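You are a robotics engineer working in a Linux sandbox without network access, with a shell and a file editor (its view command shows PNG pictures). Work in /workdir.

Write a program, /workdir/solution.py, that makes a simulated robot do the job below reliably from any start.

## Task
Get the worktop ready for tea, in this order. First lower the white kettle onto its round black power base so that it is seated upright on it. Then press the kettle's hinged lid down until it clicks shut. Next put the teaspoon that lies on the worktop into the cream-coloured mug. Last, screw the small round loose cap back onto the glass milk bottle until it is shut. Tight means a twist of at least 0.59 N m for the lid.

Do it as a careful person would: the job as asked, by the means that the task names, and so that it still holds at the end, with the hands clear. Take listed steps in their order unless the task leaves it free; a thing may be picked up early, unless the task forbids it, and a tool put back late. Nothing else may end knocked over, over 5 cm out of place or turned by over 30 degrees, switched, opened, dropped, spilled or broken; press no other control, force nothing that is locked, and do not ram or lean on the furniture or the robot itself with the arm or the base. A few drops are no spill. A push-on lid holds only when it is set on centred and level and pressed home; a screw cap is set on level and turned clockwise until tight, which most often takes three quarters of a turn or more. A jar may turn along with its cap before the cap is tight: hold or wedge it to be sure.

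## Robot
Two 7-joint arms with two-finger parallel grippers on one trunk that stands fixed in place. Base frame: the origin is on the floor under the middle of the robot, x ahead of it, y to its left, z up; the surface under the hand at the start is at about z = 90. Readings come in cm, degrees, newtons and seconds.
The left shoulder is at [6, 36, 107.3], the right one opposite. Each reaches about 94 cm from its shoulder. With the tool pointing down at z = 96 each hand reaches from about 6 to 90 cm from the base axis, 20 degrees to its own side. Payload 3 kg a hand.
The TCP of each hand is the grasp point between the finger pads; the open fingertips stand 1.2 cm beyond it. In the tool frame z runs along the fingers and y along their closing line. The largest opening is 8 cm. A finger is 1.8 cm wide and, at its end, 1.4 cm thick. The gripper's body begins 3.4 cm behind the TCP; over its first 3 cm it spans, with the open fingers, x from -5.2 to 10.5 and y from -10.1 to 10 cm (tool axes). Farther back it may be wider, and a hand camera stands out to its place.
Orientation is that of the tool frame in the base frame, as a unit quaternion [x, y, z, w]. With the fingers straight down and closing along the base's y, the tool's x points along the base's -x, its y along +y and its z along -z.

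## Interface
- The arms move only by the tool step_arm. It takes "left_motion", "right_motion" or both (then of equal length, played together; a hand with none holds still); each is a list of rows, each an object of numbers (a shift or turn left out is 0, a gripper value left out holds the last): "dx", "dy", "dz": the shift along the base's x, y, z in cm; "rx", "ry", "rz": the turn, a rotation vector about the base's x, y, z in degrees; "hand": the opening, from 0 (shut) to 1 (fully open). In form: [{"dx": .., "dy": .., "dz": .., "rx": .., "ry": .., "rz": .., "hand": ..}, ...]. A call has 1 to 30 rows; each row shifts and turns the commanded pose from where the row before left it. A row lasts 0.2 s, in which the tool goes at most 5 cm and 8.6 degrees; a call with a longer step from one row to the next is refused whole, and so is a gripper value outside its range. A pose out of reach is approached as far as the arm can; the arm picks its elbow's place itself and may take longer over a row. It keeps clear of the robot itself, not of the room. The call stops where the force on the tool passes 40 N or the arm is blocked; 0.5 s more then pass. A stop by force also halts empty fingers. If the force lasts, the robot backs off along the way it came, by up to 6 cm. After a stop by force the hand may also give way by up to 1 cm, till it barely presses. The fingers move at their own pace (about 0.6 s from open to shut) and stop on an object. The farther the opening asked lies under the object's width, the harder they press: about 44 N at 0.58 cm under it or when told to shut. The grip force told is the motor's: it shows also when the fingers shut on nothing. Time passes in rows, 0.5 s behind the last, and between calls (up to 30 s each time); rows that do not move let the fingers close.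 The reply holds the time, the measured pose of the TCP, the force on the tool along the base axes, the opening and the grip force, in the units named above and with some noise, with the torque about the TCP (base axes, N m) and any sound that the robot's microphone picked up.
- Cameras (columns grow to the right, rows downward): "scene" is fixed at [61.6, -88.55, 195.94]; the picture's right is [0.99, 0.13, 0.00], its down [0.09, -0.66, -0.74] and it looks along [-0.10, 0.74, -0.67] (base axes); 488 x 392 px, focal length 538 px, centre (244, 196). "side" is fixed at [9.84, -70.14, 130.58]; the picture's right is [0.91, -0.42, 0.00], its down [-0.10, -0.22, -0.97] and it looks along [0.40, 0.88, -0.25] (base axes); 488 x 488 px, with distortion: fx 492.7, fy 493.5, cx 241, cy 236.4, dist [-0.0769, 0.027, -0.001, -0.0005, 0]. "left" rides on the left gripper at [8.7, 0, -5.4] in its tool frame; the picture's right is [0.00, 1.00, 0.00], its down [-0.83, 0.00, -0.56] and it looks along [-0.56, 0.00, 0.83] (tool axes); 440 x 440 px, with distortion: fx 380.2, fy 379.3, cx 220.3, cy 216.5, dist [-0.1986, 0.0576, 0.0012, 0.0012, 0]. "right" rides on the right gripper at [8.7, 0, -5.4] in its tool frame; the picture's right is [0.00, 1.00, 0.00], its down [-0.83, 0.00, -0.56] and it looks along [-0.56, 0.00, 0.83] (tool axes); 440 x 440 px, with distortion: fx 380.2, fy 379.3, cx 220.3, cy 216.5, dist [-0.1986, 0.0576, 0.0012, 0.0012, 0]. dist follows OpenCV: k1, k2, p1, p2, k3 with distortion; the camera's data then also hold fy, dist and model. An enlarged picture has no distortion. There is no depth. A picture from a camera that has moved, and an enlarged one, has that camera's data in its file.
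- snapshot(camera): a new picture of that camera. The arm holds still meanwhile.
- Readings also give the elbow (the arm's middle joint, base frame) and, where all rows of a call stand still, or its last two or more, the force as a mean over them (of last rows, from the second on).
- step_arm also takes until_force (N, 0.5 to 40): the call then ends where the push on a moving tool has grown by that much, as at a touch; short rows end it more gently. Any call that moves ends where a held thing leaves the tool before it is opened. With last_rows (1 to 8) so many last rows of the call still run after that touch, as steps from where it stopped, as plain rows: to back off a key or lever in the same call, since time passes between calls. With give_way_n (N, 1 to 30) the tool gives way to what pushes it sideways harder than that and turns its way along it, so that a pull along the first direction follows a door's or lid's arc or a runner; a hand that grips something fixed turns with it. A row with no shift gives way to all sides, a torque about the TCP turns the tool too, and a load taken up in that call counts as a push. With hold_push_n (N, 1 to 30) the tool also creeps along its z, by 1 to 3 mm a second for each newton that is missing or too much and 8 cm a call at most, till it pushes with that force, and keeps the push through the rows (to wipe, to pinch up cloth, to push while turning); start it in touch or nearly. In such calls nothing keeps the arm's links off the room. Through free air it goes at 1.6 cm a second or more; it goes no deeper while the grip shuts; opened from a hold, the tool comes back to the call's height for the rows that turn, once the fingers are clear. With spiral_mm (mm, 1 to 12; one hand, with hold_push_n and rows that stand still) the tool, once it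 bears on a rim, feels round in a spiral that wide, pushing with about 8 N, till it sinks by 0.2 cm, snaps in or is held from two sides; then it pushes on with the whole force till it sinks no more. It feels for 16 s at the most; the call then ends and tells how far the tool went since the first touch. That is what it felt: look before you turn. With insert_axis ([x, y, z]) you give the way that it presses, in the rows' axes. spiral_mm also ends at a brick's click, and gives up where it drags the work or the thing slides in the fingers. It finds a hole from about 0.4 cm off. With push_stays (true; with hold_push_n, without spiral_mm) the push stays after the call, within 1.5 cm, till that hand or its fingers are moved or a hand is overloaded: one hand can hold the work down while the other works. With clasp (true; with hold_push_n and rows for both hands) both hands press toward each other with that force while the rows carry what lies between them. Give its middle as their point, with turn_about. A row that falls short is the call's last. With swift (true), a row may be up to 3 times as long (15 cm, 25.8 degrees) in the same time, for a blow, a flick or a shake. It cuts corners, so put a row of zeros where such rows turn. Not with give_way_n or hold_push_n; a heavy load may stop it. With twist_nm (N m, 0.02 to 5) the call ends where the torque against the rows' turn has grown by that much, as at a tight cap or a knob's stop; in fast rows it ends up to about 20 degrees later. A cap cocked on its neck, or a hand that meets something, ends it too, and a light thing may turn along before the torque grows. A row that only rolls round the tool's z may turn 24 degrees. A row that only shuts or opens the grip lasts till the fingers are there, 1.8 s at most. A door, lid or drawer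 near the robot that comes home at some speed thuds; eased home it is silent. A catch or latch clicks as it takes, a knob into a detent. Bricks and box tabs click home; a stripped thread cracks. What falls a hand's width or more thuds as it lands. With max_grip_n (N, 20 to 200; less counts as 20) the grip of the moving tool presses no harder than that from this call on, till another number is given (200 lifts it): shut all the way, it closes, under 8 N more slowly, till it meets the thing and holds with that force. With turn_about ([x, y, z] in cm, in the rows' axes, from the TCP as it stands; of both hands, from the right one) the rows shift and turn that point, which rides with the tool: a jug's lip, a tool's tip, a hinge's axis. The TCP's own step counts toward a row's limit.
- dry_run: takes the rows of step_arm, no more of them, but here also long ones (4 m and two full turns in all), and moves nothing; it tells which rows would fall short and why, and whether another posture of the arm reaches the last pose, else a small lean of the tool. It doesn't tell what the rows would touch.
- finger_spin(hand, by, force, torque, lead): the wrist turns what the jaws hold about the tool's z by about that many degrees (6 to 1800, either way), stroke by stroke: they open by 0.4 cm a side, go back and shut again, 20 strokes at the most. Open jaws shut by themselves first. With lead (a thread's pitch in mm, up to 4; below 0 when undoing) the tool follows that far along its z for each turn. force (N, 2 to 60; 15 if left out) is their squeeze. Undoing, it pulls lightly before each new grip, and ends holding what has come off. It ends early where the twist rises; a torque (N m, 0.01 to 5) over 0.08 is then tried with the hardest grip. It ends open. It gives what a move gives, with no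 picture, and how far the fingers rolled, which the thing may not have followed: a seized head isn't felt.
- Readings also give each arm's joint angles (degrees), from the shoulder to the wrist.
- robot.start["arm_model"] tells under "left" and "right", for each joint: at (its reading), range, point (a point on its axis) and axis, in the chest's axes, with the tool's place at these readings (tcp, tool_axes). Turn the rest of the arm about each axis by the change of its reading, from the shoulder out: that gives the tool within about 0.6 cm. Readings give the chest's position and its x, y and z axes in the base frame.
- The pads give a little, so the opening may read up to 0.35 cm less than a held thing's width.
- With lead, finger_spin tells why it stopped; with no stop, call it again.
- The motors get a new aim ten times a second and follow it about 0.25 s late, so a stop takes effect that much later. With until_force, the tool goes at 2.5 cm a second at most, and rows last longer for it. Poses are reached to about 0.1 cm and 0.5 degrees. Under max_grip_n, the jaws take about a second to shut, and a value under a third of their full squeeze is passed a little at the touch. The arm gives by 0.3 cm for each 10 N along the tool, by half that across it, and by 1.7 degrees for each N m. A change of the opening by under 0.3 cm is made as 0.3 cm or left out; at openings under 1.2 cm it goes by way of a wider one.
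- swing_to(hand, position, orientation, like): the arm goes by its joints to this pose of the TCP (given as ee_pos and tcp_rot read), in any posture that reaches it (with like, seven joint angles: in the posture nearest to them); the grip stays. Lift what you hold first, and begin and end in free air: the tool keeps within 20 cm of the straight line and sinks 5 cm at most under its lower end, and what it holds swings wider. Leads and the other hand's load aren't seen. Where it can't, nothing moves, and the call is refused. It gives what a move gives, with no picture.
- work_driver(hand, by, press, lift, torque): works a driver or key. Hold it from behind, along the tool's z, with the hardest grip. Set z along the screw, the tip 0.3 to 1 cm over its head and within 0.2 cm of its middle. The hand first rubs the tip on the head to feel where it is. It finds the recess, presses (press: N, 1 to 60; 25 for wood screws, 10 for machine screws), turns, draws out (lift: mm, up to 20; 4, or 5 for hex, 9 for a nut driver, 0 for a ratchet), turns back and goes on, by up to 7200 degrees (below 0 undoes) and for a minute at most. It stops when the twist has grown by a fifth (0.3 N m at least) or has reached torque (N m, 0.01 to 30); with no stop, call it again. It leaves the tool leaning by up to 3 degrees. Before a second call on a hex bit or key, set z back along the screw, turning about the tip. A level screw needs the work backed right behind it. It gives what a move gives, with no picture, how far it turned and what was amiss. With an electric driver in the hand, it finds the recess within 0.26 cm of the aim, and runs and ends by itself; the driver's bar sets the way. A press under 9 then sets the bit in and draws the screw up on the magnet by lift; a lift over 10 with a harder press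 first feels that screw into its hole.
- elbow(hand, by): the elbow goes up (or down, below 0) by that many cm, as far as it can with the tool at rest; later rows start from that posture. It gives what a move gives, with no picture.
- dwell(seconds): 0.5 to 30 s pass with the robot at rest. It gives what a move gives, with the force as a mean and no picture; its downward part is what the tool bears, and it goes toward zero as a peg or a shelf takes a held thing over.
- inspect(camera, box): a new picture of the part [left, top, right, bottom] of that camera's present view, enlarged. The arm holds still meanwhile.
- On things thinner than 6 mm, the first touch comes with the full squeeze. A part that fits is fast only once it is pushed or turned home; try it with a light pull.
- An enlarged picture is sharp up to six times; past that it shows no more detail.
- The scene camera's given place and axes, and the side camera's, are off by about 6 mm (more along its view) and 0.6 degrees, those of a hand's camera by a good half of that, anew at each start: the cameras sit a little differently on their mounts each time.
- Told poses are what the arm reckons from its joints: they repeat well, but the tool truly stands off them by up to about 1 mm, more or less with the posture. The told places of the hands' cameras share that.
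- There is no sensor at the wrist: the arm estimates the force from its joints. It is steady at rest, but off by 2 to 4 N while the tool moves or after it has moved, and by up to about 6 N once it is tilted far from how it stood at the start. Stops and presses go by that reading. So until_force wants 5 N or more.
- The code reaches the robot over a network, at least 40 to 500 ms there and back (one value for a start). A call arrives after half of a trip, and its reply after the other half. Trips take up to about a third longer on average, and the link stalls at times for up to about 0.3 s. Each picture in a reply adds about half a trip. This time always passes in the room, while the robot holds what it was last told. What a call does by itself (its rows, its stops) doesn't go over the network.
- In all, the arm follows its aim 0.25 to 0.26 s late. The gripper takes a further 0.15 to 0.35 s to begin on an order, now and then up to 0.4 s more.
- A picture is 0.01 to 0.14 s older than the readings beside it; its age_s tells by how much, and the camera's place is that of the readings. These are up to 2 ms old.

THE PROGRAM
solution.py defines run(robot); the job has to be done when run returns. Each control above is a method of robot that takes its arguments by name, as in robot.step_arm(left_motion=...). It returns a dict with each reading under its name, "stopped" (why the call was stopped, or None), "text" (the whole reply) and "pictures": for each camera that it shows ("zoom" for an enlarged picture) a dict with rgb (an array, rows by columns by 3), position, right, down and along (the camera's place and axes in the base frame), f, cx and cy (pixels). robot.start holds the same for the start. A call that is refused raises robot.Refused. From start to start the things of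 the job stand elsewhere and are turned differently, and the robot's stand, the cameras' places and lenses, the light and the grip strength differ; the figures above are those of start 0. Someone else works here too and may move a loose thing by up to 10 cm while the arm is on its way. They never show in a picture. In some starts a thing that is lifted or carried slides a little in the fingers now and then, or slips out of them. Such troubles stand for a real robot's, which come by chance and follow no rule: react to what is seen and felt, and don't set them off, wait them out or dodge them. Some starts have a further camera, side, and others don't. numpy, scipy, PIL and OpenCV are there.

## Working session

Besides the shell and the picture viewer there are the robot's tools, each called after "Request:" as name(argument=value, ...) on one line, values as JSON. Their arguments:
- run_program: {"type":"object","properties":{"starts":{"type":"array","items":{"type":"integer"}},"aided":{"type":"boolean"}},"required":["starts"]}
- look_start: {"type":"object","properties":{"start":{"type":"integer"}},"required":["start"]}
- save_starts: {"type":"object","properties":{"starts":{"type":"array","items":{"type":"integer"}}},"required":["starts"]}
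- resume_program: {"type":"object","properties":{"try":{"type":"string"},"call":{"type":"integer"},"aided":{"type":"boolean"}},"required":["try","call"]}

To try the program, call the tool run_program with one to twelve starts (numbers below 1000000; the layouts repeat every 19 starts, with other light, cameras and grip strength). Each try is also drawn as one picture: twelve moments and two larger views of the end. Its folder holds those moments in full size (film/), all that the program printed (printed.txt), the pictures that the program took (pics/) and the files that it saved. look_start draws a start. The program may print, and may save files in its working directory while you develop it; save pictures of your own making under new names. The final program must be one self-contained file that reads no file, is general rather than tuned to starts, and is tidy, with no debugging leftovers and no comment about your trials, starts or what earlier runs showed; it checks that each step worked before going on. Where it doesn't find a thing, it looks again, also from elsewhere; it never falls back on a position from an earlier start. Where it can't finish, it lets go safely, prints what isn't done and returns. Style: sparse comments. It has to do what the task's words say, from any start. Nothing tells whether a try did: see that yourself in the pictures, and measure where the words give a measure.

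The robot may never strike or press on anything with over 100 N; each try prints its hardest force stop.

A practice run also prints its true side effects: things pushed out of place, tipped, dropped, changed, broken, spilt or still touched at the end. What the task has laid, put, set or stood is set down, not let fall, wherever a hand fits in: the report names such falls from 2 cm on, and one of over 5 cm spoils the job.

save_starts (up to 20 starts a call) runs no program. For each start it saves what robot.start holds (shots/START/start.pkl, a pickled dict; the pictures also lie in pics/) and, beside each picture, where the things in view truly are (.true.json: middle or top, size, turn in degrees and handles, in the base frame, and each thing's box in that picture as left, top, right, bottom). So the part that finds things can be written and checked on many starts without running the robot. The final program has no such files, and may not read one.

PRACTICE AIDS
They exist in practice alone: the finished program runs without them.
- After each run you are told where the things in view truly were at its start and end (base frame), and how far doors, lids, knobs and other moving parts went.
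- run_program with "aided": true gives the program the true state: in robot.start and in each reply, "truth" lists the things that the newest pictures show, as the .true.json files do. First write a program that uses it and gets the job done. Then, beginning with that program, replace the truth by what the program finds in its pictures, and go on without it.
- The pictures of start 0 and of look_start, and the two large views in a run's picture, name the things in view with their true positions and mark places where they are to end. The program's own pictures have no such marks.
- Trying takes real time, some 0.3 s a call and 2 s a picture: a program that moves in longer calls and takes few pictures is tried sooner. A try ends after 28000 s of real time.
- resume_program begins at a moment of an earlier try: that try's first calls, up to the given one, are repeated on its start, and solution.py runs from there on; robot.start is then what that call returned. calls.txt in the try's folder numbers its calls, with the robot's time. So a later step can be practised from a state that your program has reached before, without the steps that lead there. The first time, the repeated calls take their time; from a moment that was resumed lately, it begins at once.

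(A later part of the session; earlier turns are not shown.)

```bash
cd /workdir; cat src/i_job.py; cat tools/devtail.py tools/build.sh tools/fake.py /tmp/p1.py
```

```text
# ---------------------------------------------------------------- the job

SEAT = 1.7
SPOON_TIP, SPOON_OPENING, SPOON_WIDTHS = np.array([7.0, 0, 1.0]), 3.0, (0.25, 1.4)
CAP_HOLD, MOUTH, TIGHT = 1.4, 19.8, 0.59
CAPPING_ROOM = Solid(cylinders=[*KINDS["bottle"].solid.cylinders, (0, 0, 5, 18.8, 23), (0, 0, 12, 22.5, 34), (0, 0, 8, 34, 60)])


def spoon_grips(along, lean, skew=0, roll=180):
    """Tool poses in the spoon's frame, with the fingertips just over the worktop."""
    height = 0.1 + 1.2 * np.cos(np.radians(lean)) + 0.9 * np.abs(np.sin(np.radians(lean)))
    return tool_pose(xyz(along, 0, height), skew, lean, roll)


class Tea(Porter):
    home = None

    # ------------------------------------------------------------ kettle

    def seatings(self, hand, stands, n=3000):
        """Ways of carrying the kettle onto its base; stands(yaws) gives where it starts for each final yaw."""
        seat, grasp = place(self.at["base"]) + SEAT * UP, by_handle(1500)
        ends = upright(seat, yaw_of(self.room) + 180 + draw(-110, 110, 1500))[:, None]
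        tools = (ends @ grasp.poses[:, None])[:, 0]
        plans = self.space(hand, "kettle", opening=grasp.opening).sift(
            chain(backed(tools, 8), (tools, 2)), Task(self.kinds["kettle"].solid, ends))
        if not plans:
            raise Trouble("the kettle's base is out of reach")
        index = RNG.choice([plan.index for plan in plans], n)
        yaws = yaw_of(ends[index, 0])
        starts = stands(yaws)
        swing = either_way(yaws - yaw_of(starts))
        track = tracks(starts, seat, swing, RNG.choice([3.8, 3.8, 7.8, 11.0], n), RNG.normal(0, 0.2, n))
        return self.carries(hand, "kettle", grasp._replace(poses=grasp.poses[index]), track, -0.004 * np.abs(swing))

    def turnings(self, hand, n=1500):
        """Ways of turning the kettle on the worktop so that it can then be carried by its handle."""
        kettle = self.at["kettle"]

        def stands(yaws):
            poses = upright(place(kettle) + level(RNG.normal(0, 7, (4, len(yaws), 3))), yaws + RNG.normal(0, 50, len(yaws)))
            free = [(self.room_around("kettle", row) > 2.5) & self.on_worktop(row, 9) for row in poses]
            return poses[np.argmax(free, 0), np.arange(len(yaws))]

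        onward = [plan for plan in self.seatings(hand, stands)
                  if self.room_around("kettle", plan.track[0]) > 2.5 and self.on_worktop(plan.track[0], 9)][:30]
        if not onward:
            return []
        goals = np.resize([plan.track[0] for plan in onward], (n, 4, 4))
        swing = either_way(yaw_of(goals) - yaw_of(kettle))
        track = tracks(kettle, place(goals), swing, RNG.choice([2.2, 3.2], n), RNG.normal(0, 0.3, n))
        merit = np.resize([plan.score for plan in onward], n) - 0.008 * np.abs(swing)
        return (self.carries(hand, "kettle", by_handle(n), track, merit)
                or self.carries(hand, "kettle", by_rim(n), track, merit))

    def seat_kettle(self):
        hand = self.hands_for(place(self.at["base"]))[0]
        self.locate("base")
        self.locate("kettle")
        plans = self.seatings(hand, lambda _: self.at["kettle"])
        if not plans:
            plans = self.turnings(hand)
            if not plans:
                raise Trouble("there is no way to take the kettle")
            self.carry(hand, plans, "kettle", 9)
            self.locate("kettle")
            plans = self.seatings(hand, lambda _: self.at["kettle"])
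        if not plans:
            raise Trouble("there is no way to carry the kettle to its base")
        print("seat", self.carry(hand, plans, "kettle", 9))
        self.confirm(hand, "kettle")
        self.loose = [name for name in self.loose if name not in ("kettle", "base")]

    # ------------------------------------------------------------ lid

    def finger_ways(self, hand, tips, spread, lid_angle, merit=0.0):
        """Paths that take the shut fingers' tips through rows of points in the kettle's frame; with their plans."""
        n = len(tips)
        axes = tool_pose((0, 0, 0), 180 + draw(-spread, spread, n), draw(15, 78, n), draw(0, 360, n))[:, None, :3, :3]
        paths = self.at["kettle"] @ backed(frame(tips, axes), 1.0)
        task = Task(kettle_kind(lid_angle).solid, self.at["kettle"])
        return paths, self.space(hand, "kettle", opening=0).sift(paths, task, merit, 1200, thrift=0.02)

    def lid_pushes(self, hand):
        return self.finger_ways(hand, np.tile(polyline([(13, 0, 28.6), (4, 0, 28.6)], 3), (800, 1, 1)), 100, 55)

    def lid_presses(self, hand, n=1500):
        """Presses on the knob or, where that is out of reach, on the lid beside it."""
        spots = xyz(draw(-3, 2.5, n), RNG.choice([-3.6, 3.6], n), 20.4)
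        spots[::3] = apply(lid_frame(0), KNOB)
        return self.finger_ways(hand, spots[:, None] + np.outer([5, 2.5, 0], UP), 180, 0, spots[:, 2] - 0.3 * spots[:, 0])

    def shut_lid(self):
        rig, hand = self.rig, self.hands_for(place(self.at["kettle"]))[0]
        rig.grip(hand, 0)
        paths, plans = self.lid_pushes(hand)
        rig.glide(hand, paths[self.reach(hand, plans).index], 0.5, until_force=7)
        self.kinds["kettle"] = kettle_kind(0)
        paths, plans = self.lid_presses(hand)
        path = paths[self.reach(hand, plans).index]
        print("press", rig.glide(hand, lifted(path[-1], -1), 0.3, until_force=7), place(rig.pose(hand)) - place(path[-1]))
        rig.move(hand, path[0])
        print(rig.sounds.count("click"))
        self.locate("kettle")

    # ------------------------------------------------------------ spoon

    def spoon_picks(self, hand, spoons, grips, merit=0.0):
        paths = chain(lifted(spoons @ grips, 8), (spoons @ grips, 3))
        task = Task(KINDS["spoon"].solid, spoons[..., None, :, :])
        return self.space(hand, "spoon", opening=SPOON_OPENING).sift(paths, task, merit)

    def spoon_drops(self, hand, grip, posture=None, n=200):
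        """Paths that stand the spoon in the mug, bowl first, and then leave it; with their plans."""
        azimuth = draw(0, 360, n)
        tips = frame(place(self.at["mug"]) + 1.6 * heading(azimuth) + 0.6 * UP, turn(UP, azimuth) @ turn(LEFT, draw(70, 82, n)))
        tools = tips @ frame(-SPOON_TIP) @ grip
        paths = chain(lifted(tools, 12), (tools, 4), (lifted(backed(tools, 4), 5), 2))
        return paths, self.space(hand, "spoon", "mug", opening=3, posture=posture).sift(paths, self.task("mug"), thrift=0.01)

    def plan_spoon(self, n=600):
        """The hand, its grip and its plan for picking the spoon up so that it can go into the mug."""
        along, lean = draw(-5, -3, n), draw(0, 45, n)
        grips = spoon_grips(along, lean)
        merit = -0.03 * np.abs(lean - 25) - 0.4 * np.abs(along + 3.6)
        picks = [(hand, plan) for hand in HANDS for plan in self.spoon_picks(hand, self.at["spoon"], grips, merit)[:40:4]]
        options = []
        for hand, pick in picks:
            drops = self.spoon_drops(hand, grips[pick.index], pick.posture)[1]
            options += [(pick.score + drop.score, hand, grips[pick.index], pick) for drop in drops[:1]]
        return max(options, key=lambda option: option[0])[1:] if options else None

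    def spoon_shifts(self, n=2000):
        """The hand and its plans for laying a hemmed-in spoon where it can be gripped well."""
        spoon = self.at["spoon"]
        goals = upright(place(spoon) + level(RNG.normal(0, 12, (n, 3))), draw(0, 360, n))
        goals = goals[(self.room_around("spoon", goals) > 4) & self.on_worktop(goals, 10)]
        for hand in self.hands_for(place(spoon)):
            plans = self.spoon_picks(hand, goals, spoon_grips(-3.6, 25))[:40]
            if plans:
                ends, skew = np.resize(goals[[plan.index for plan in plans]], (n, 4, 4)), draw(-35, 35, n)
                grasp = Grasp(lifted(spoon_grips(draw(-2, 1.5, n), draw(-55, 55, n), skew, RNG.choice([0, 180], n)), 0.2), 4.0, SPOON_WIDTHS)
                swing = wrap(yaw_of(ends) - yaw_of(spoon) - skew)
                track = tracks(spoon, place(ends), swing, np.full(n, 3.0), RNG.normal(0, 0.2, n))
                plans = self.carries(hand, "spoon", grasp, track, -0.03 * np.abs(skew))
            if plans:
                return hand, plans
        raise Trouble("there is no way to take the spoon")

    def put_spoon(self):
        rig = self.rig
        for name in ("mug", "spoon"):
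            self.locate(name)
        self.park(*HANDS)
        choice = self.plan_spoon()
        if not choice:
            self.carry(*self.spoon_shifts(), "spoon", 0)
            self.locate("spoon")
            self.park(*HANDS)
            choice = self.plan_spoon()
        if not choice:
            raise Trouble("there is no way to get the spoon into the mug")
        hand, grip, pick = choice
        with self.holding(hand, "spoon", Grasp(grip, SPOON_OPENING, SPOON_WIDTHS), [pick]) as held:
            paths, plans = self.spoon_drops(hand, held)
            path = paths[self.reach(hand, plans, self.laden(hand, "spoon", held)).index]
            mug = self.at["mug"]
            path = shifted(path, place(self.aim(hand, "mug")) - place(mug))
            self.check_hold(hand, "spoon", SPOON_WIDTHS)
            rig.move(hand, np.array([path[0], lifted(path[4], 1.5)]), 1.0, until_force=6)
            print("spoon", self.set_down(hand, path[4], 1))
            rig.grip(hand, SPOON_OPENING)
            rig.move(hand, path[5:], 1.0, ease=2)
        self.kinds["mug"] = mug_kind(True)
        self.loose.remove("spoon")
        rig.snapshot(hand)

    # ------------------------------------------------------------ bottle

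    def holds(self, hand, stands, merit):
        """Paths on which a hand takes the bottle's body at each of the stands, with their plans."""
        n = len(stands)
        tools = backed(tool_pose(lifted(stands, draw(5, 7.5, n))[:, :3, 3], draw(0, 360, n), draw(82, 91, n), 180), 0.6)
        paths = chain(backed(tools, 9), (tools, 3))
        task = Task(CAPPING_ROOM, stands[:, None])
        return paths, self.space(hand, "bottle", opening=8).sift(paths, task, merit=merit, tries=1500)

    def cap_picks(self, hand, **setting):
        tools = tool_pose(place(self.at["cap"]) + CAP_HOLD * UP, np.arange(0, 360, 10.0))
        paths = chain(lifted(tools, 8), (tools, 3))
        return paths, self.space(hand, "cap", "bottle", opening=6.5, **setting).sift(paths, self.task("cap"))

    def twists(self, hand, stand, sweep, **setting):
        """Paths that come down on the bottle's mouth and turn clockwise by the sweep, with their plans."""
        rolls = np.arange(0, 360, 10.0)[:, None] - np.r_[0, 0, np.arange(0, sweep + 1, 20.0)]
        heights = np.r_[MOUTH + 5, MOUTH + 2.5, np.full(rolls.shape[1] - 2, MOUTH)]
        paths = tool_pose(place(stand) + heights[:, None] * UP, rolls)
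        return paths, self.space(hand, "bottle", "cap", opening=5.6, **setting).sift(paths, thrift=0.008)

    def bottle_moves(self, start, goal, n=500):
        """The hand and its plans for carrying the bottle from one pose to another."""
        for hand in self.hands_for((place(start) + place(goal)) / 2):
            swing = wrap(yaw_of(goal) - yaw_of(start)) + draw(-8, 8, n)
            track = tracks(start, place(goal), swing, RNG.choice([1.5, 3.2, 3.2], n), RNG.normal(0, 0.25, n))
            plans = self.carries(hand, "bottle", by_neck(n), track)
            if plans:
                return hand, plans
        return None

    def plan_capping(self):
        """A stand for the bottle at which one hand can hold it and the other can screw the cap on."""
        bottle, n = self.at["bottle"], 1200
        stands = self.room @ frame(xyz(draw(6 - DEPTH, -44, n), draw(-100, -20, n), 0))
        stands = upright(place(stands), yaw_of(bottle))
        stands = np.concatenate([stands[self.room_around("bottle", stands) > 3], np.tile(bottle, (80, 1, 1))])
        stands = stands[norm(place(stands) - place(self.at["cap"])) > 13]
        way = norm(place(stands) - place(bottle))
        options = []
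        for holder in HANDS:
            paths, plans = self.holds(holder, stands, 3.0 * (way == 0) - 0.03 * way)
            best = {plan.index: plan for plan in plans[::-1]}
            options += [(plan.score, holder, plan, paths[plan.index]) for plan in best.values()]
        for _, holder, plan, path in sorted(options, key=lambda option: -option[0])[:60]:
            stand, capper = stands[plan.index], partner(holder)
            posture = self.rig.arms[holder].solve(path[-1:], plan.posture[None])[0][0]
            setting = {"beside": posture, "extra": [(stand, KINDS["bottle"].solid)]}
            if self.twists(capper, stand, 160, beside=posture)[1] and self.cap_picks(capper, **setting)[1]:
                move = way[plan.index] > 0 and self.bottle_moves(bottle, stand)
                if move is not None:
                    return holder, plan, path, stand, move
        raise Trouble("there is no place where the bottle can be capped")

    def screw(self, hand, start, sweep):
        """Turns the cap in strokes from the tool pose start, until the wrist feels that it is tight."""
        rig, axis = self.rig, frame(place(self.at["bottle"]))
        twists, strain = [], 0
        for _ in range(int(900 // sweep) + 1):
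            turned = 0
            while turned < sweep - 3:
                easy = len(twists) < 4 or max(twists[-3:]) - np.median(twists[:8]) < 0.25
                step = min(15 if easy else 5, sweep - turned)
                goal = axis @ upright((0, 0, 0), -step) @ inv(axis) @ rig.pose(hand)
                rig.move(hand, goal, 1, 5 if easy else 2.5, **({"hold_push_n": 6} if easy else {}))
                turned, strain = turned + step, strain + step * (not easy)
                twists.append(rig.read[hand + "_wrist_torque"][2])
                print("twist", turned, twists[-1], place(rig.pose(hand)), rig.opening(hand), rig.read[hand + "_force"])
                if twists[-1] - np.median(twists[:8]) > TIGHT + 0.25 or strain > 90:
                    return max(twists) - np.median(twists[:8])
            rig.grip(hand, 5.6)
            rig.move(hand, axis @ upright((0, 0, 0), np.linspace(0, sweep, 9)[1:]) @ inv(axis) @ rig.pose(hand), 1, 8)
            rig.grip(hand, 0)
        return 0

    def cap_bottle(self):
        rig = self.rig
        for name in ("cap", "bottle"):
            self.locate(name)
        self.park(*HANDS)
        if self.home is None:
            self.home = self.at["bottle"]
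        holder, plan, path, stand, move = self.plan_capping()
        capper = partner(holder)
        if move:
            self.carry(*move, "bottle", 4)
            self.park(capper)
        rig.grip(holder, 8)
        self.reach(holder, [plan])
        tool = shifted(path[-1], place(self.aim(holder, "bottle")) - place(stand))
        self.take(holder, "bottle", tool, Grasp(None, 8, (6.5, 7.6)))
        try:
            paths, plans = self.cap_picks(capper)
            if not plans:
                raise Trouble("there is no way to take the cap")
            grip = inv(self.at["cap"]) @ paths[plans[0].index, -1]
            with self.holding(capper, "cap", Grasp(grip, 6.5, (3.9, 4.6)), plans[:1]) as held:
                for sweep in (310, 260, 160):
                    paths, plans = self.twists(capper, self.at["bottle"], sweep)
                    if plans:
                        break
                path = paths[self.reach(capper, plans, self.laden(capper, "cap", held)).index]
                self.at["cap"] = rig.pose(capper) @ inv(held)
                bottle = self.confirm(capper, "bottle")
                cap = self.confirm(capper, "cap")
                del self.at["cap"]
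                tool = shifted(rig.pose(capper), level(place(bottle) - place(cap)))
                tool = frame(level(place(tool), TOP + MOUTH), tool[:3, :3])
                rig.move(capper, lifted(tool, 2), 1.0)
                rig.snapshot(capper)
                print("cap", self.set_down(capper, tool, 2))
                print("tight", self.screw(capper, tool, sweep))
                rig.grip(capper, 5.6)
                rig.move(capper, lifted(rig.pose(capper), 6))
            self.loose.remove("cap")
            rig.snapshot(capper)
            self.park(capper)
        finally:
            self.let_go(holder, 8)

    def return_bottle(self):
        if norm(place(self.at["bottle"]) - place(self.home)) > 2:
            self.park(*HANDS)
            move = self.bottle_moves(self.at["bottle"], self.home)
            if not move:
                raise Trouble("there is no way to put the bottle back")
            self.carry(*move, "bottle", 4)


def run(robot):
    tea = Tea(Rig(robot))
    steps = [(tea.seat_kettle, True), (tea.shut_lid, False), (tea.put_spoon, True), (tea.cap_bottle, True), (tea.return_bottle, False)]
    for step, look_first in steps:
        for attempt in range(3):
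            try:
                if look_first or attempt:
                    tea.survey()
                step()
                break
            except Trouble as trouble:
                print("TROUBLE", step.__name__, trouble)
    tea.park(*HANDS)


# ================================================================ development only
import json as _json, time as _time, traceback as _tb
np.set_printoptions(precision=2, suppress=True, linewidth=220)
_NAMES = {'kettle': 'kettle', 'base': 'kettle base', 'mug': 'mug', 'spoon': 'teaspoon', 'bottle': 'glass milk bottle', 'cap': 'lid', 'timer': 'kitchen timer'}
_T, _META, _STATE = {}, [], {'n': 0, 'tag': '', 't': 0, 'k': None, 'calls': 0}


def _wanted(t):
    if t['name'] == 'lid':
        return t['size'][0] < 6
    if t['name'] == 'mug':
        return bool(_STATE['k']) and norm(apply(inv(_STATE['k'].room), np.array(t['centre']))[:2] - [-16.4, -68.6]) > 5
    return True


def _true(name):
    t = _T.get(_NAMES.get(name))
    if t is None:
        return None
    c = np.array(t.get('centre', t.get('top')), float)
    y = t.get('yaw', 0)
    c[2] = t['foot_top_z'][0] if 'foot_top_z' in t else c[2] - 1.7
    return upright(c - {'kettle': 3.1, 'mug': 1.9}.get(name, 0) * heading(y), y)


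def _err(k, name, pose):
    t = _true(name)
    if t is None or pose is None:
        return 'at %s' % (None if pose is None else np.r_[place(pose), yaw_of(pose)])
    return 'err %s yaw %.1f tilt %s%s' % (place(pose) - place(t), wrap(yaw_of(pose) - yaw_of(t)) * k.kinds[name].turns, _T[_NAMES[name]].get('tilt'), ' XXX' if norm(level(place(pose) - place(t))) > 1.5 else '')


_out, _print = open('log.txt', 'w'), print


def print(*a, **k):
    _print(*a, file=_out, flush=True)


def _log(*a):
    print('[%5.1f #%d p%d]' % (_STATE['t'], _STATE['calls'], _STATE['n']), *a, flush=True)


def _patch(cls, name):
    def deco(f):
        old = getattr(cls, name)
        setattr(cls, name, lambda self, *a, **k: f(old, self, *a, **k))
    return deco


@_patch(Rig, 'call')
def _(old, self, name, **k):
    _STATE['calls'] += 1
    r = old(self, name, **k)
    _STATE['t'] = r.get('t', _STATE['t'])
    for t in filter(_wanted, r.get('truth') or []):
        p = _T.get(t['name'])
        if p and 'now' in t and abs(t['now'] - p['now']) > 1:
            _log('   truth:', t['name'], p['now'], '->', t['now'])
        if p and t['name'] in _NAMES.values() and norm(np.subtract(t.get('centre', t.get('top')), p.get('centre', p.get('top')))) > 1 and name == 'snapshot':
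            _log('   truth: moved', t['name'], p.get('centre', p.get('top')), '->', t.get('centre', t.get('top')), t.get('yaw'), t.get('tilt'))
        _T[t['name']] = t
    if (r.get('stopped') and not (k.get('until_force') and 'as much as was asked' in r['stopped'] and len(_STATE.get('down', '')))) or r.get('heard'):
        _log('   ', name, 'stopped:', (r.get('stopped') or '')[:110], 'heard:', r.get('heard'))
    return r


@_patch(Rig, 'snapshot')
def _(old, self, hand):
    p = old(self, hand)
    tool = self.pose(hand)
    k = _STATE['k']
    _STATE['n'] += 1
    _META.append(dict(hand=hand, tool=tool.tolist(), mount=self.mounts[hand].tolist(), opening=self.opening(hand), tag=_STATE['tag'], t=_STATE['t'],
                      truth=self.read.get('truth'), at={n: v.tolist() for n, v in k.at.items()} if k else {}, room=k.room.tolist() if k else None))
    _json.dump(_META, open('meta.json', 'w'))
    return p


@_patch(Kitchen, '__init__')
def _(old, self, rig):
    old(self, rig)
    _STATE['k'] = self
    for t in filter(_wanted, rig.robot.start.get('truth') or []):
        _T[t['name']] = t
    _STATE['k'] = self
    _log('room', place(self.room), yaw_of(self.room))


@_patch(Kitchen, 'survey')
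def _(old, self, *a):
    _STATE['tag'] = 'survey'
    r = old(self, *a)
    _log('surveyed; room', place(self.room), yaw_of(self.room), r)
    _STATE['tag'] = ''
    return r


@_patch(Kitchen, 'locate')
def _(old, self, name, *a, **k):
    _STATE['tag'] = 'locate ' + name
    r = old(self, name, *a, **k)
    _STATE['tag'] = ''
    return r


_find, _like = find, likeness


def likeness(*a, **k):
    _STATE['like'] = _like(*a, **k)
    return _STATE['like']


def find(chart, kind, *a, **k):
    pose, score = _find(chart, kind, *a, **k)
    K = _STATE['k']
    name = next((n for n in K.kinds if K.kinds[n] is kind), None)
    _log('find', name, '%.2f' % score, _err(K, name, pose))
    if OVERRIDE and _true(name) is not None:
        return _true(name), 1.0
    return pose, score


@_patch(Kitchen, 'confirm')
def _(old, self, hand, name, *a, **k):
    _STATE['tag'] = 'confirm ' + name
    try:
        pose = old(self, hand, name, *a, **k)
        _log('confirm', name, '%.2f' % _STATE['like'], _err(self, name, pose))
    except Trouble:
        _log('confirm', name, '%.2f' % _STATE['like'], 'FAILED; expected', _err(self, name, self.at.get(name)))
        if not OVERRIDE:
            raise
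    finally:
        _STATE['tag'] = ''
    if OVERRIDE and _true(name) is not None:
        t = _true(name)
        pose = self.at[name] = t if self.kinds[name].turns else upright(place(t), yaw_of(self.at[name]))
    return pose


@_patch(Kitchen, 'reach')
def _(old, self, hand, plans, *a):
    p = old(self, hand, plans, *a)
    if p.score:
        _log('reach', hand, 'n', len(plans), 'score %.1f' % p.score, p.posture.round(), 'off %.1f' % np.abs(self.rig.joints(hand) - p.posture).max())
    return p


@_patch(Rig, 'grip')
def _(old, self, hand, opening, *a):
    w = old(self, hand, opening, *a)
    if opening == 0:
        _log('grip', hand, w, self.read[hand + '_finger_force'], place(self.pose(hand)))
    return w


@_patch(Porter, 'set_down')
def _(old, self, hand, *a, **k):
    _STATE['down'] = 'x'
    r = old(self, hand, *a, **k)
    _STATE['down'] = ''
    _log('set_down', hand, '%.2f' % r, self.rig.read[hand + '_force'], self.rig.read[hand + '_wrist_torque'], self.rig.opening(hand))
    return r


@_patch(Porter, 'carry')
def _(old, self, hand, plans, name, *a, **k):
    t = plans[0].track
    _log('carry', name, hand, 'from', place(t[0]), 'yaw', yaw_of(t[[0, -1]]).round(), 'to', place(t[-1]), 'lift %.1f' % (place(t[1])[2] - TOP), 'grasp z', plans[0].grasp.poses[:3, 2], place(plans[0].grasp.poses))
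    return old(self, hand, plans, name, *a, **k)


for _n in ('seat_kettle', 'shut_lid', 'put_spoon', 'cap_bottle', 'return_bottle'):
    def _wrap(n):
        old = getattr(Tea, n)

        def step(self, *a):
            _log('=====', n)
            try:
                return old(self, *a)
            except Trouble as e:
                _log('TROUBLE', e)
                raise
        step.__name__, step.__doc__ = n, old.__doc__
        setattr(Tea, n, step)
    _wrap(_n)
#!/bin/bash
# build.sh final | dev | truth
cd /workdir; cat src/*.py > solution.py
if [ "$1" != final ]; then cat tools/devtail.py >> solution.py; echo "OVERRIDE = $([ "$1" = truth ] && echo True || echo False)" >> solution.py; fi
[ -n "$2" ] && cat $2 >> solution.py
python3 -c "import ast;ast.parse(open('solution.py').read())" && wc -l solution.py
import sys; sys.path.insert(0,'/workdir/tools')
from vz import *
class FRig:
    def __init__(s,d):
        s.arms={h:Arm(d['arm_model'][h],np.array(d['chest position']),h=='left') for h in HANDS}
        s.q={h:np.array(d[h+'_joint angles']) for h in HANDS}; s.w={h:8 for h in HANDS}
        s.mounts={h:inv(tool(d,h))@camera_pose(d['pictures'][h]) for h in HANDS}; s.way=0
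    def joints(s,h): return s.q[h]
    def opening(s,h): return s.w[h]
    def pose(s,h): return s.arms[h].pose(s.q[h])
    def travel(s,h,r): s.q[h]=r[-1]; s.last=len(r); s.way+=sum(np.abs(b-a).max() for a,b in zip(r,r[1:]))
    def snapshot(s,h): return None
def world(s):
    d=load(s); k=Tea.__new__(Tea); k.rig=FRig(d); k.kinds=dict(KINDS); k.room=true_room(s); k.at=true_poses(truth(s),k.room)
    for n in k.at: k.at[n]=upright(level(place(k.at[n]),TOP),yaw_of(k.at[n]))
    return k
import sys; sys.path.insert(0,'/workdir/tools')
from fake import *
for s in map(int,sys.argv[1:]):
    k=world(s); t=time.time(); k.park(*HANDS); print(s,'park',k.rig.q['left'][0],k.rig.q['right'][0],end=' | ')
    h='left'; p=k.seatings(h,lambda _:k.at['kettle']); print('seat',len(p),'%.1f'%(p[0].score if p else -9),'%.1fs'%(time.time()-t),end=' | ')
    if not p:
        p=k.turnings(h); print('turn',len(p),end=' ')
        if p:
            print(p[0].grasp.opening,'%.1f'%p[0].score,'yaw',yaw_of(p[0].track[[0,-1]]).round(),end=' ');k.reach(h,p); k.at['kettle']=p[0].track[-1]; p=k.seatings(h,lambda _:k.at['kettle']); print('seat',len(p),'%.1f'%(p[0].score if p else -9),'%.1fs'%(time.time()-t),end=' | ')
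    if not p: print(); continue
    k.reach(h,p); print('lift %.1f yaw %.0f route %d'%(place(p[0].track[1])[2]-90,yaw_of(inv(k.room)@p[0].track[-1]),k.rig.last),end=' | '); k.at['kettle']=p[0].track[-1]; k.park(h)
    print('lid',len(k.lid_pushes(h)[1]),len(k.lid_presses(h)[1]),end=' | '); k.kinds['kettle']=kettle_kind(0)
    t=time.time()
    r=k.plan_spoon()
    if not r:
        try:
            hand,p=k.spoon_shifts(); print('SHIFT',hand,len(p),'%.1f'%p[0].score,end=' '); k.at['spoon']=p[0].track[-1]@upright((0,0,0),bearing(p[0].grasp.poses[:3,1]*np.sign(p[0].grasp.poses[1,1]))-90); r=k.plan_spoon()
        except Trouble: pass
    if r: hand,grip,pick=r; print('spoon',hand,'lean %.0f'%np.degrees(np.arctan2(grip[0,2],-grip[2,2])),'%.1f'%(pick.score),'%.1fs'%(time.time()-t),end=' | ')
    else: print('SPOON FAIL',end=' | ')
    del k.at['spoon']; k.kinds['mug']=mug_kind(True); t=time.time()
    try:
        holder,plan,path,stand,move=k.plan_capping(); print('cap',holder,'%.1f'%plan.score,place(inv(k.room)@stand)[:2].round(),move and (move[0],len(move[1]),int(move[1][0].score)),'%.1fs'%(time.time()-t))
    except Trouble as e: print('CAP FAIL')
```

```bash
cd /workdir; grep -n "class Porter" old/sol_018.py; sed -n "$(grep -n 'class Kitchen' old/sol_018.py | cut -d: -f1),$(grep -n '^SEAT = ' old/sol_018.py | cut -d: -f1)p" old/sol_018.py | sed -n '85,260p'
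```

```text
1080:class Porter(Kitchen):
            chart = Chart(pictures, self.room, (-DEPTH - 8, 6), (-125, 6), 4)
            missing = [name for name in missing if not self.recognise(chart, name)]
            if not missing:
                break
        self.park(*HANDS)

    def locate(self, name):
        """Finds a thing anew from close by."""
        if name not in self.at:
            raise Trouble(f"the {name} is not to be found")
        height, spot = self.kinds[name].key[:, 2].mean(), upright(place(self.at[name]), yaw_of(self.room))
        hand, pictures = self.hands_for(place(spot))[0], []
        self.park(partner(hand))
        for distance in (24, 32, 40):
            pictures.append(self.view(hand, place(spot) + 0.5 * height * UP, distance + 0.8 * height))
            if self.recognise(Chart(pictures, spot, (-22, 22), (-22, 22), 5), name):
                return
        raise Trouble(f"the {name} is no longer where it was")

    def confirm(self, hand, name):
        """Checks from where the hand is that a thing still stands in its place, and measures it once more."""
        pictures, kind, others = [self.rig.snapshot(hand)], self.kinds[name], self.placed(name)
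        pose = fit(pictures, kind, self.at[name], others, 0.8)
        if likeness(pictures, kind, pose, self.room, others) < 0.8 * kind.least:
            raise Trouble(f"the {name} is no longer where it was")
        self.at[name] = pose
        return pose


# ---------------------------------------------------------------- carrying upright things

# Tool poses in the thing's frame, the opening to come with, and the range of widths that mean a hold.
Grasp = namedtuple("Grasp", "poses opening widths")
Carry = namedtuple("Carry", "grasp track posture score")


def by_handle(n):
    side = RNG.choice([-1, 1], n)
    return Grasp(tool_pose((9, 0, 18), 180 + side * draw(48, 75, n), 90, RNG.choice([-90, 90], n)), 4.6, (1.9, 3.1))


def by_rim(n):
    side = RNG.choice([-1, 1], n)
    poses = tool_pose(xyz(0, 6.05 * side, 17.9), 0, draw(-5, 30, n), RNG.choice([0, 180], n))
    return Grasp(frame(place(poses), turn(AHEAD, 5 * side) @ poses[:, :3, :3]), 4.0, (0.1, 1.0))


def by_neck(n):
    return Grasp(tool_pose((0, 0, 16), draw(0, 360, n), draw(35, 75, n), RNG.choice([0, 180], n)), 7.0, (3.2, 4.9))


def tracks(start, goal, swing, lift, bow):
    """Ways for a thing: straight up, over on a bow while it turns by swing, and straight down."""
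    part = np.linspace(0, 1, 12)[:, None]
    a, b = (np.broadcast_to(point, (len(swing), 3))[:, None] for point in (place(start), goal))
    way = a + part * (b - a) + 4 * part * (1 - part) * bow[:, None, None] * np.cross(UP, b - a)
    points = np.concatenate([a, level(way, TOP + lift[:, None]), b], 1)
    part = np.r_[0, part[:, 0], 1]
    lead = RNG.normal(0, 15 + 0.15 * np.abs(swing))[:, None] * 4 * part * (1 - part)
    return upright(points, yaw_of(start)[..., None] + swing[:, None] * part + lead)


def either_way(swing):
    """Turns of nearly a half circle may go the other way round."""
    swing = wrap(swing)
    return swing - 360 * np.sign(swing) * (np.abs(swing) > draw(110, 250, len(swing)))


def rebased(track, start, goal):
    """The track, bent a little so that it runs from the pose start to the point goal."""
    part = np.r_[0, np.linspace(0, 1, len(track) - 2), 1]
    shift = np.outer(1 - part, place(start) - place(track[0])) + np.outer(part, goal - place(track[-1]))
    return upright(place(track) + shift, yaw_of(track) + (1 - part) * wrap(yaw_of(start) - yaw_of(track[0])))


class Porter(Kitchen):
    """Takes hold of things, and carries the upright ones low over the worktop."""

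    def room_around(self, name, poses):
        """The gap that a thing at each of the poses would have to all else."""
        shell = self.kinds[name].solid.shell
        return (distance_to(self.fixed(name), apply(poses, shell[:, :3])) - shell[:, 3]).min(-1)

    def carries(self, hand, name, grasp, track, merit=0.0):
        """Ranks the ways of carrying a thing, one for each pair of a grasp pose and a track."""
        held = track @ grasp.poses[:, None]
        paths = np.concatenate([chain(backed(held[:, 0], 9), (held[:, 0], 3))[:, :-1], held,
                                blend(held[:, -1], backed(held[:, -1], 8), 3)], 1)
        poses, solid = np.pad(track, ((0, 0), (3, 3), (0, 0), (0, 0)), "edge"), self.kinds[name].solid
        space = self.space(hand, name, opening=grasp.opening)
        index = space.passable(paths, Task(solid, poses))[:1000]
        gap = self.room_around(name, track[index, 1:-1])
        fine = gap.min(1) > np.minimum(0.8, gap[:, [0, -1]].min(1).clip(0.1) - 0.3)
        index, gap = index[fine], gap[fine]
        merit = (np.broadcast_to(merit, len(track))[index] + 0.5 * np.minimum(gap, 3).mean(1) + np.minimum(gap.min(1), 2)
                 - 0.25 * (place(track)[index, 1, 2] - TOP))
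        return [Carry(grasp._replace(poses=grasp.poses[index[k]]), track[index[k]], posture, score)
                for k, posture, score in space.sift(paths[index], Task(solid, poses[index]), merit, tries=1500)]

    def aim(self, hand, name):
        """Measures a thing from where the hand waits; the plan holds only if it has hardly moved."""
        planned = self.at[name]
        pose = self.confirm(hand, name)
        if norm(place(pose) - place(planned)) > 1.5 or norm(turn_between(planned, pose)) > 12:
            raise Trouble(f"the {name} has been moved")
        return pose

    def check_hold(self, hand, name, widths):
        if not widths[0] <= self.rig.opening(hand) <= widths[1]:
            raise Trouble(f"the {hand} hand does not hold the {name}")

    def take(self, hand, name, tool, grasp):
        """Goes in to the tool pose and grips; leaves again if that fails."""
        rig, outside = self.rig, self.rig.pose(hand)
        try:
            rig.move(hand, np.array([backed(tool, 6), tool]), until_force=8)
            rig.grip(hand, 0)
            self.check_hold(hand, name, grasp.widths)
        except Trouble:
            rig.grip(hand, grasp.opening)
            rig.glide(hand, outside)
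            raise

    def let_go(self, hand, opening):
        self.rig.grip(hand, opening)
        self.rig.move(hand, backed(self.rig.pose(hand), 8), 1.5, ease=3)

    def set_down(self, hand, tool, weight):
        """Lowers the load at the tool pose until it bears; tells how far above that pose this was."""
        self.rig.glide(hand, lifted(tool, -1.0), 0.2, until_force=weight + 4)
        return place(self.rig.pose(hand))[2] - place(tool)[2]

    def carry(self, hand, plans, name, weight, last_look=None):
        """Carries a thing by the best plan; if that fails on the way, the thing is put back."""
        rig = self.rig
        rig.grip(hand, plans[0].grasp.opening)
        grasp, track, *_ = self.reach(hand, plans)
        track = rebased(track, self.aim(hand, name), place(track[-1]))
        self.take(hand, name, track[0] @ grasp.poses, grasp)
        way = track @ inv(track[0]) @ rig.pose(hand)
        try:
            rig.move(hand, way[1], 0.6, ease=3)
            rig.move(hand, way[2:-1], 1.8, 5.0, ease=6)
            self.check_hold(hand, name, grasp.widths)
            if last_look:
                shift = last_look(track[-2])
                way[-2:], track[-1] = shifted(way[-2:], shift), shifted(track[-1], shift)
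                rig.move(hand, way[-2], 0.4, ease=2)
            self.at[name] = track[-1]
            return self.set_down(hand, way[-1], weight)
        except Trouble:
            here = np.argmin(norm(place(way[1:-1]) - place(rig.pose(hand))) + norm(turn_between(way[1:-1], rig.pose(hand))))
            if grasp.widths[0] <= rig.opening(hand) <= grasp.widths[1]:
                rig.glide(hand, way[1:here + 2][::-1], 1.8, 5.0, ease=6)
                self.set_down(hand, way[0], weight)
            else:
                self.at[name] = upright(level(place(track[here + 1]), TOP), yaw_of(track[here + 1]))
            raise
        finally:
            self.let_go(hand, grasp.opening)

    def laden(self, hand, name, held):
        shell = self.kinds[name].solid.shell
        return self.space(hand, name, load=np.c_[apply(inv(held), shell[:, :3]), shell[:, 3]])

    @contextmanager
    def holding(self, hand, name, grasp, plans):
        """Picks a small thing up and gives the tool's pose in its frame; after trouble it is laid down again."""
        rig = self.rig
        rig.grip(hand, grasp.opening)
        plan = self.reach(hand, plans)
        pose = self.aim(hand, name)
        tool = pose @ grasp.poses
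        above, held = lifted(tool, 8), grasp.poses
        try:
            rig.move(hand, np.array([lifted(tool, 5), lifted(tool, 0.8)]), until_force=8)
```

```bash
cd /workdir; ls runs | tail -40; cat runs/018_start4/log.txt | cut -c1-220 | grep -v "find \|twist\|reach" | head -90
```

```text
002_start0
003_start2
004_start7
005_start9
006_start17
007_start0
008_start4
009_start4
010_start4
011_start4
012_start18
013_start18
014_start18
015_start7
016_start0
017_start0
018_start1
018_start10
018_start2
018_start3
018_start4
018_start5
018_start6
018_start7
018_start8
018_start9
019_start4
020_start7
021_start7
022_start7
023_start3
024_start4
[  3.1 #4 p2] room [104.87  56.09  90.  ] -0.7161972439135291
[ 37.5 #21 p7] surveyed; room [104.38  56.9   90.  ] -0.047746482927568584 None
[ 37.5 #21 p7] ===== seat_kettle
[ 41.6 #24 p7]    truth: moved mug [88.0, -12.0, 94.7] -> [48.3, 7.7, 94.7] 50.0 0
[ 41.6 #24 p7]    truth: moved mug [48.3, 7.7, 94.7] -> [88.0, -12.0, 94.7] -120.0 0
[ 45.7 #27 p9] carry kettle left from [40.66 30.49 90.  ] yaw [ 38. -93.] to [89.4 36.2 91.7] lift 7.8 grasp z [-0.31  0.95  0.  ] [ 9.  0. 18.]
[ 59.8 #33 p10] confirm kettle 0.43 err [-0.55  0.71  0.  ] yaw -3.7 tilt 0
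[ 66.8 #35 p10] grip left 2.53 45.9 [ 47.74  35.99 107.96]
[ 76.2 #37 p10]    truth: kettle lid 81.8 -> -0.0
[ 76.2 #37 p10]     step_arm stopped:  heard: click
[ 84.2 #39 p10] set_down left 5.14 [0.5, -6.4, -3.8] [-0.45, -0.04, 0.51] 2.71
seat 5.140000000000001
[ 89.8 #43 p10]    truth: moved mug [88.0, -12.0, 94.7] -> [48.3, 7.7, 94.7] 50.0 0
[ 89.8 #43 p10]    truth: moved mug [48.3, 7.7, 94.7] -> [88.0, -12.0, 94.7] -120.0 0
[ 89.8 #43 p11] confirm kettle -0.02 FAILED; expected err [-1.86  7.13  3.2 ] yaw 18.9 tilt 54 XXX
[ 89.8 #43 p11] ===== shut_lid
[ 92.0 #44 p11] grip left 0.0 32.5 [ 81.17  25.24 114.72]
[106.8 #50 p11]     step_arm stopped: stopped in row 12 (left hand): the force on the tool changed by as much as was asked; the commanded pose now l heard: None
press stopped in row 12 (left hand): the force on the tool changed by as much as was asked; the commanded pose now lies on the row's line, as far along as the tool got [-0.13  0.07  2.41]
1
[152.9 #76 p17] surveyed; room [104.39  56.45  90.  ] -0.0477464829275685 None
[152.9 #76 p17] ===== put_spoon
[181.9 #91 p20] confirm spoon 0.46 err [-0.4  -0.26  0.  ] yaw 0.2 tilt 0
[187.7 #93 p20] set_down right -0.05 [0.5, -0.5, 0.7] [-0.05, -0.06, 0.0] 3.04
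[190.4 #95 p20] grip right 0.0 31.8 [42.9  -6.31 91.4 ]
[195.1 #97 p20] TROUBLE the right hand does not hold the spoon
TROUBLE put_spoon the right hand does not hold the spoon
[230.5 #116 p25] surveyed; room [104.34  56.45  90.  ] 0.09549296585513734 None
[230.5 #116 p25] ===== put_spoon
[253.6 #129 p28] confirm spoon 0.41 err [-0.3  -0.23  0.  ] yaw -1.0 tilt 18
[259.1 #131 p28] set_down right 0.34 [1.7, 1.3, 0.7] [-0.22, 0.13, 0.1] 3.0
[262.4 #133 p28] grip right 0.61 46.1 [ 42.21 -14.12  91.59]
[272.5 #141 p30] confirm mug 0.12 FAILED; expected err [0. 0. 0.] yaw 0.0 tilt 0
[274.5 #142 p30]     step_arm stopped:  heard: thud
[277.5 #143 p30] TROUBLE the right hand does not hold the spoon
TROUBLE put_spoon the right hand does not hold the spoon
[315.2 #163 p35] surveyed; room [104.44  56.35  90.  ] -0.047746482927568445 None
[315.2 #163 p35] ===== put_spoon
[343.7 #178 p38] confirm spoon 0.14 FAILED; expected err [0. 0. 0.] yaw 0.0 tilt 102
[349.4 #180 p38] set_down right 0.22 [-0.6, 2.8, 0.5] [-0.12, -0.29, -0.32] 3.01
[351.9 #182 p38] grip right 0.0 34.1 [45.21 11.58 91.99]
[356.8 #184 p38] TROUBLE the right hand does not hold the spoon
TROUBLE put_spoon the right hand does not hold the spoon
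[394.8 #205 p43] surveyed; room [104.49  56.3   90.  ] -0.19098593171027423 None
[394.8 #205 p43] ===== cap_bottle
[401.1 #210 p43]    truth: moved mug [88.0, -12.0, 94.7] -> [48.3, 7.7, 94.7] 50.0 0
[401.1 #210 p43]    truth: moved mug [48.3, 7.7, 94.7] -> [88.0, -12.0, 94.7] -120.0 0
[409.0 #215 p45] carry bottle right from [61.2 -4.5 90. ] yaw [-58. -58.] to [40.74 -3.48 90.  ] lift 1.5 grasp z [ 0.76  0.57 -0.3 ] [ 0.  0. 16.]
[421.4 #221 p45]    truth: moved mug [88.0, -12.0, 94.7] -> [48.3, 7.7, 94.7] 50.0 0
[421.4 #221 p45]    truth: moved mug [48.3, 7.7, 94.7] -> [88.0, -12.0, 94.7] -120.0 0
[421.4 #221 p46] confirm bottle 0.49 err [ 0.23 -0.09  0.  ] yaw 0.0 tilt 0
[428.1 #223 p46] grip right 4.35 46.1 [ 61.21  -4.51 105.96]
[436.5 #226 p46] set_down right 1.11 [-0.7, 3.4, -5.9] [0.12, -0.31, -0.71] 3.81
[454.9 #237 p47] confirm bottle 0.49 err [ 0.31 -0.1   0.  ] yaw 0.0 tilt 0
[461.7 #239 p47] grip left 7.1 45.7 [39.87 -3.91 97.24]
[467.4 #244 p47]    truth: moved mug [88.0, -12.0, 94.7] -> [48.3, 7.7, 94.7] 50.0 0
[467.4 #244 p47]    truth: moved mug [48.3, 7.7, 94.7] -> [88.0, -12.0, 94.7] -120.0 0
[467.4 #244 p48] confirm cap 0.30 FAILED; expected err [0. 0. 0.] yaw 0.0 tilt 0
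[474.3 #247 p48] grip right 4.21 45.8 [ 50.02 -17.03  91.43]
[475.5 #249 p48]    truth: moved mug [88.0, -12.0, 94.7] -> [48.3, 7.7, 94.7] 50.0 0
[475.5 #249 p48]    truth: moved mug [48.3, 7.7, 94.7] -> [88.0, -12.0, 94.7] -120.0 0
[488.5 #257 p50] confirm bottle 0.47 err [-0.05  0.03  0.  ] yaw 0.0 tilt 0
[489.9 #259 p51] confirm cap 0.35 FAILED; expected err [-0.03  0.03  0.16] yaw 0.0 tilt 0
[496.2 #263 p52] set_down right -0.02 [0.5, -0.6, 0.7] [-0.3, -0.01, -0.02] 4.2
cap -0.01999999999999602
tight 0.895
[537.8 #291 p53] ===== return_bottle
[544.4 #295 p53] carry bottle right from [40.5 -3.9 90. ] yaw [-58. -59.] to [61.2 -4.5 90. ] lift 1.5 grasp z [ 0.81  0.52 -0.26] [ 0.  0. 16.]
[554.6 #301 p54] confirm bottle 0.44 err [ 0.22 -0.08  0.  ] yaw 0.0 tilt 0
[560.9 #303 p54] grip right 4.32 45.9 [ 40.5   -3.8  105.99]
[569.3 #306 p54] set_down right 0.99 [-0.8, 2.0, -6.9] [0.07, -0.22, -0.35] 3.89
```

```bash
cd /workdir; sed -n "$(grep -n 'def holding' old/sol_018.py | cut -d: -f1),$(grep -n '^SEAT = ' old/sol_018.py | cut -d: -f1)p" old/sol_018.py; for r in 019_start4 024_start4 020_start7 021_start7 022_start7 023_start3; do echo "== $r"; ls runs/$r; cat runs/$r/log.txt 2>/dev/null | cut -c1-200 | head -60; done
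```

```text
    def holding(self, hand, name, grasp, plans):
        """Picks a small thing up and gives the tool's pose in its frame; after trouble it is laid down again."""
        rig = self.rig
        rig.grip(hand, grasp.opening)
        plan = self.reach(hand, plans)
        pose = self.aim(hand, name)
        tool = pose @ grasp.poses
        above, held = lifted(tool, 8), grasp.poses
        try:
            rig.move(hand, np.array([lifted(tool, 5), lifted(tool, 0.8)]), until_force=8)
            if name == "spoon":
                self.set_down(hand, tool, 1)
                tool = lifted(rig.pose(hand), 0.12)
            rig.move(hand, tool, 0.3)
            rig.grip(hand, 0)
            self.check_hold(hand, name, grasp.widths)
            rig.snapshot(hand)
            held = inv(pose) @ rig.pose(hand)
            del self.at[name]
            rig.move(hand, above, 1.5, ease=2)
            self.check_hold(hand, name, grasp.widths)
            yield held
        except Trouble:
            if name not in self.at and grasp.widths[0] <= rig.opening(hand) <= grasp.widths[1]:
                rig.glide(hand, lifted(rig.pose(hand), 4), 1.0, until_force=8)
                self.reach(hand, [plan], self.laden(hand, name, held))
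                rig.glide(hand, lifted(tool, 1.5), until_force=6)
                self.set_down(hand, tool, 1)
                self.at[name] = pose
            rig.grip(hand, grasp.opening)
            rig.glide(hand, lifted(rig.pose(hand), 6), until_force=8)
            raise


# ---------------------------------------------------------------- the job

SEAT = 1.7
== 019_start4
calls.txt
film
film.png
printed.txt
solution.py
== 024_start4
calls.txt
film
film.png
printed.txt
solution.py
== 020_start7
calls.txt
film
film.png
printed.txt
solution.py
== 021_start7
calls.txt
film
film.png
printed.txt
solution.py
== 022_start7
calls.txt
film
film.png
pics
printed.txt
solution.py
== 023_start3
calls.txt
film
film.png
pics
printed.txt
solution.py
```

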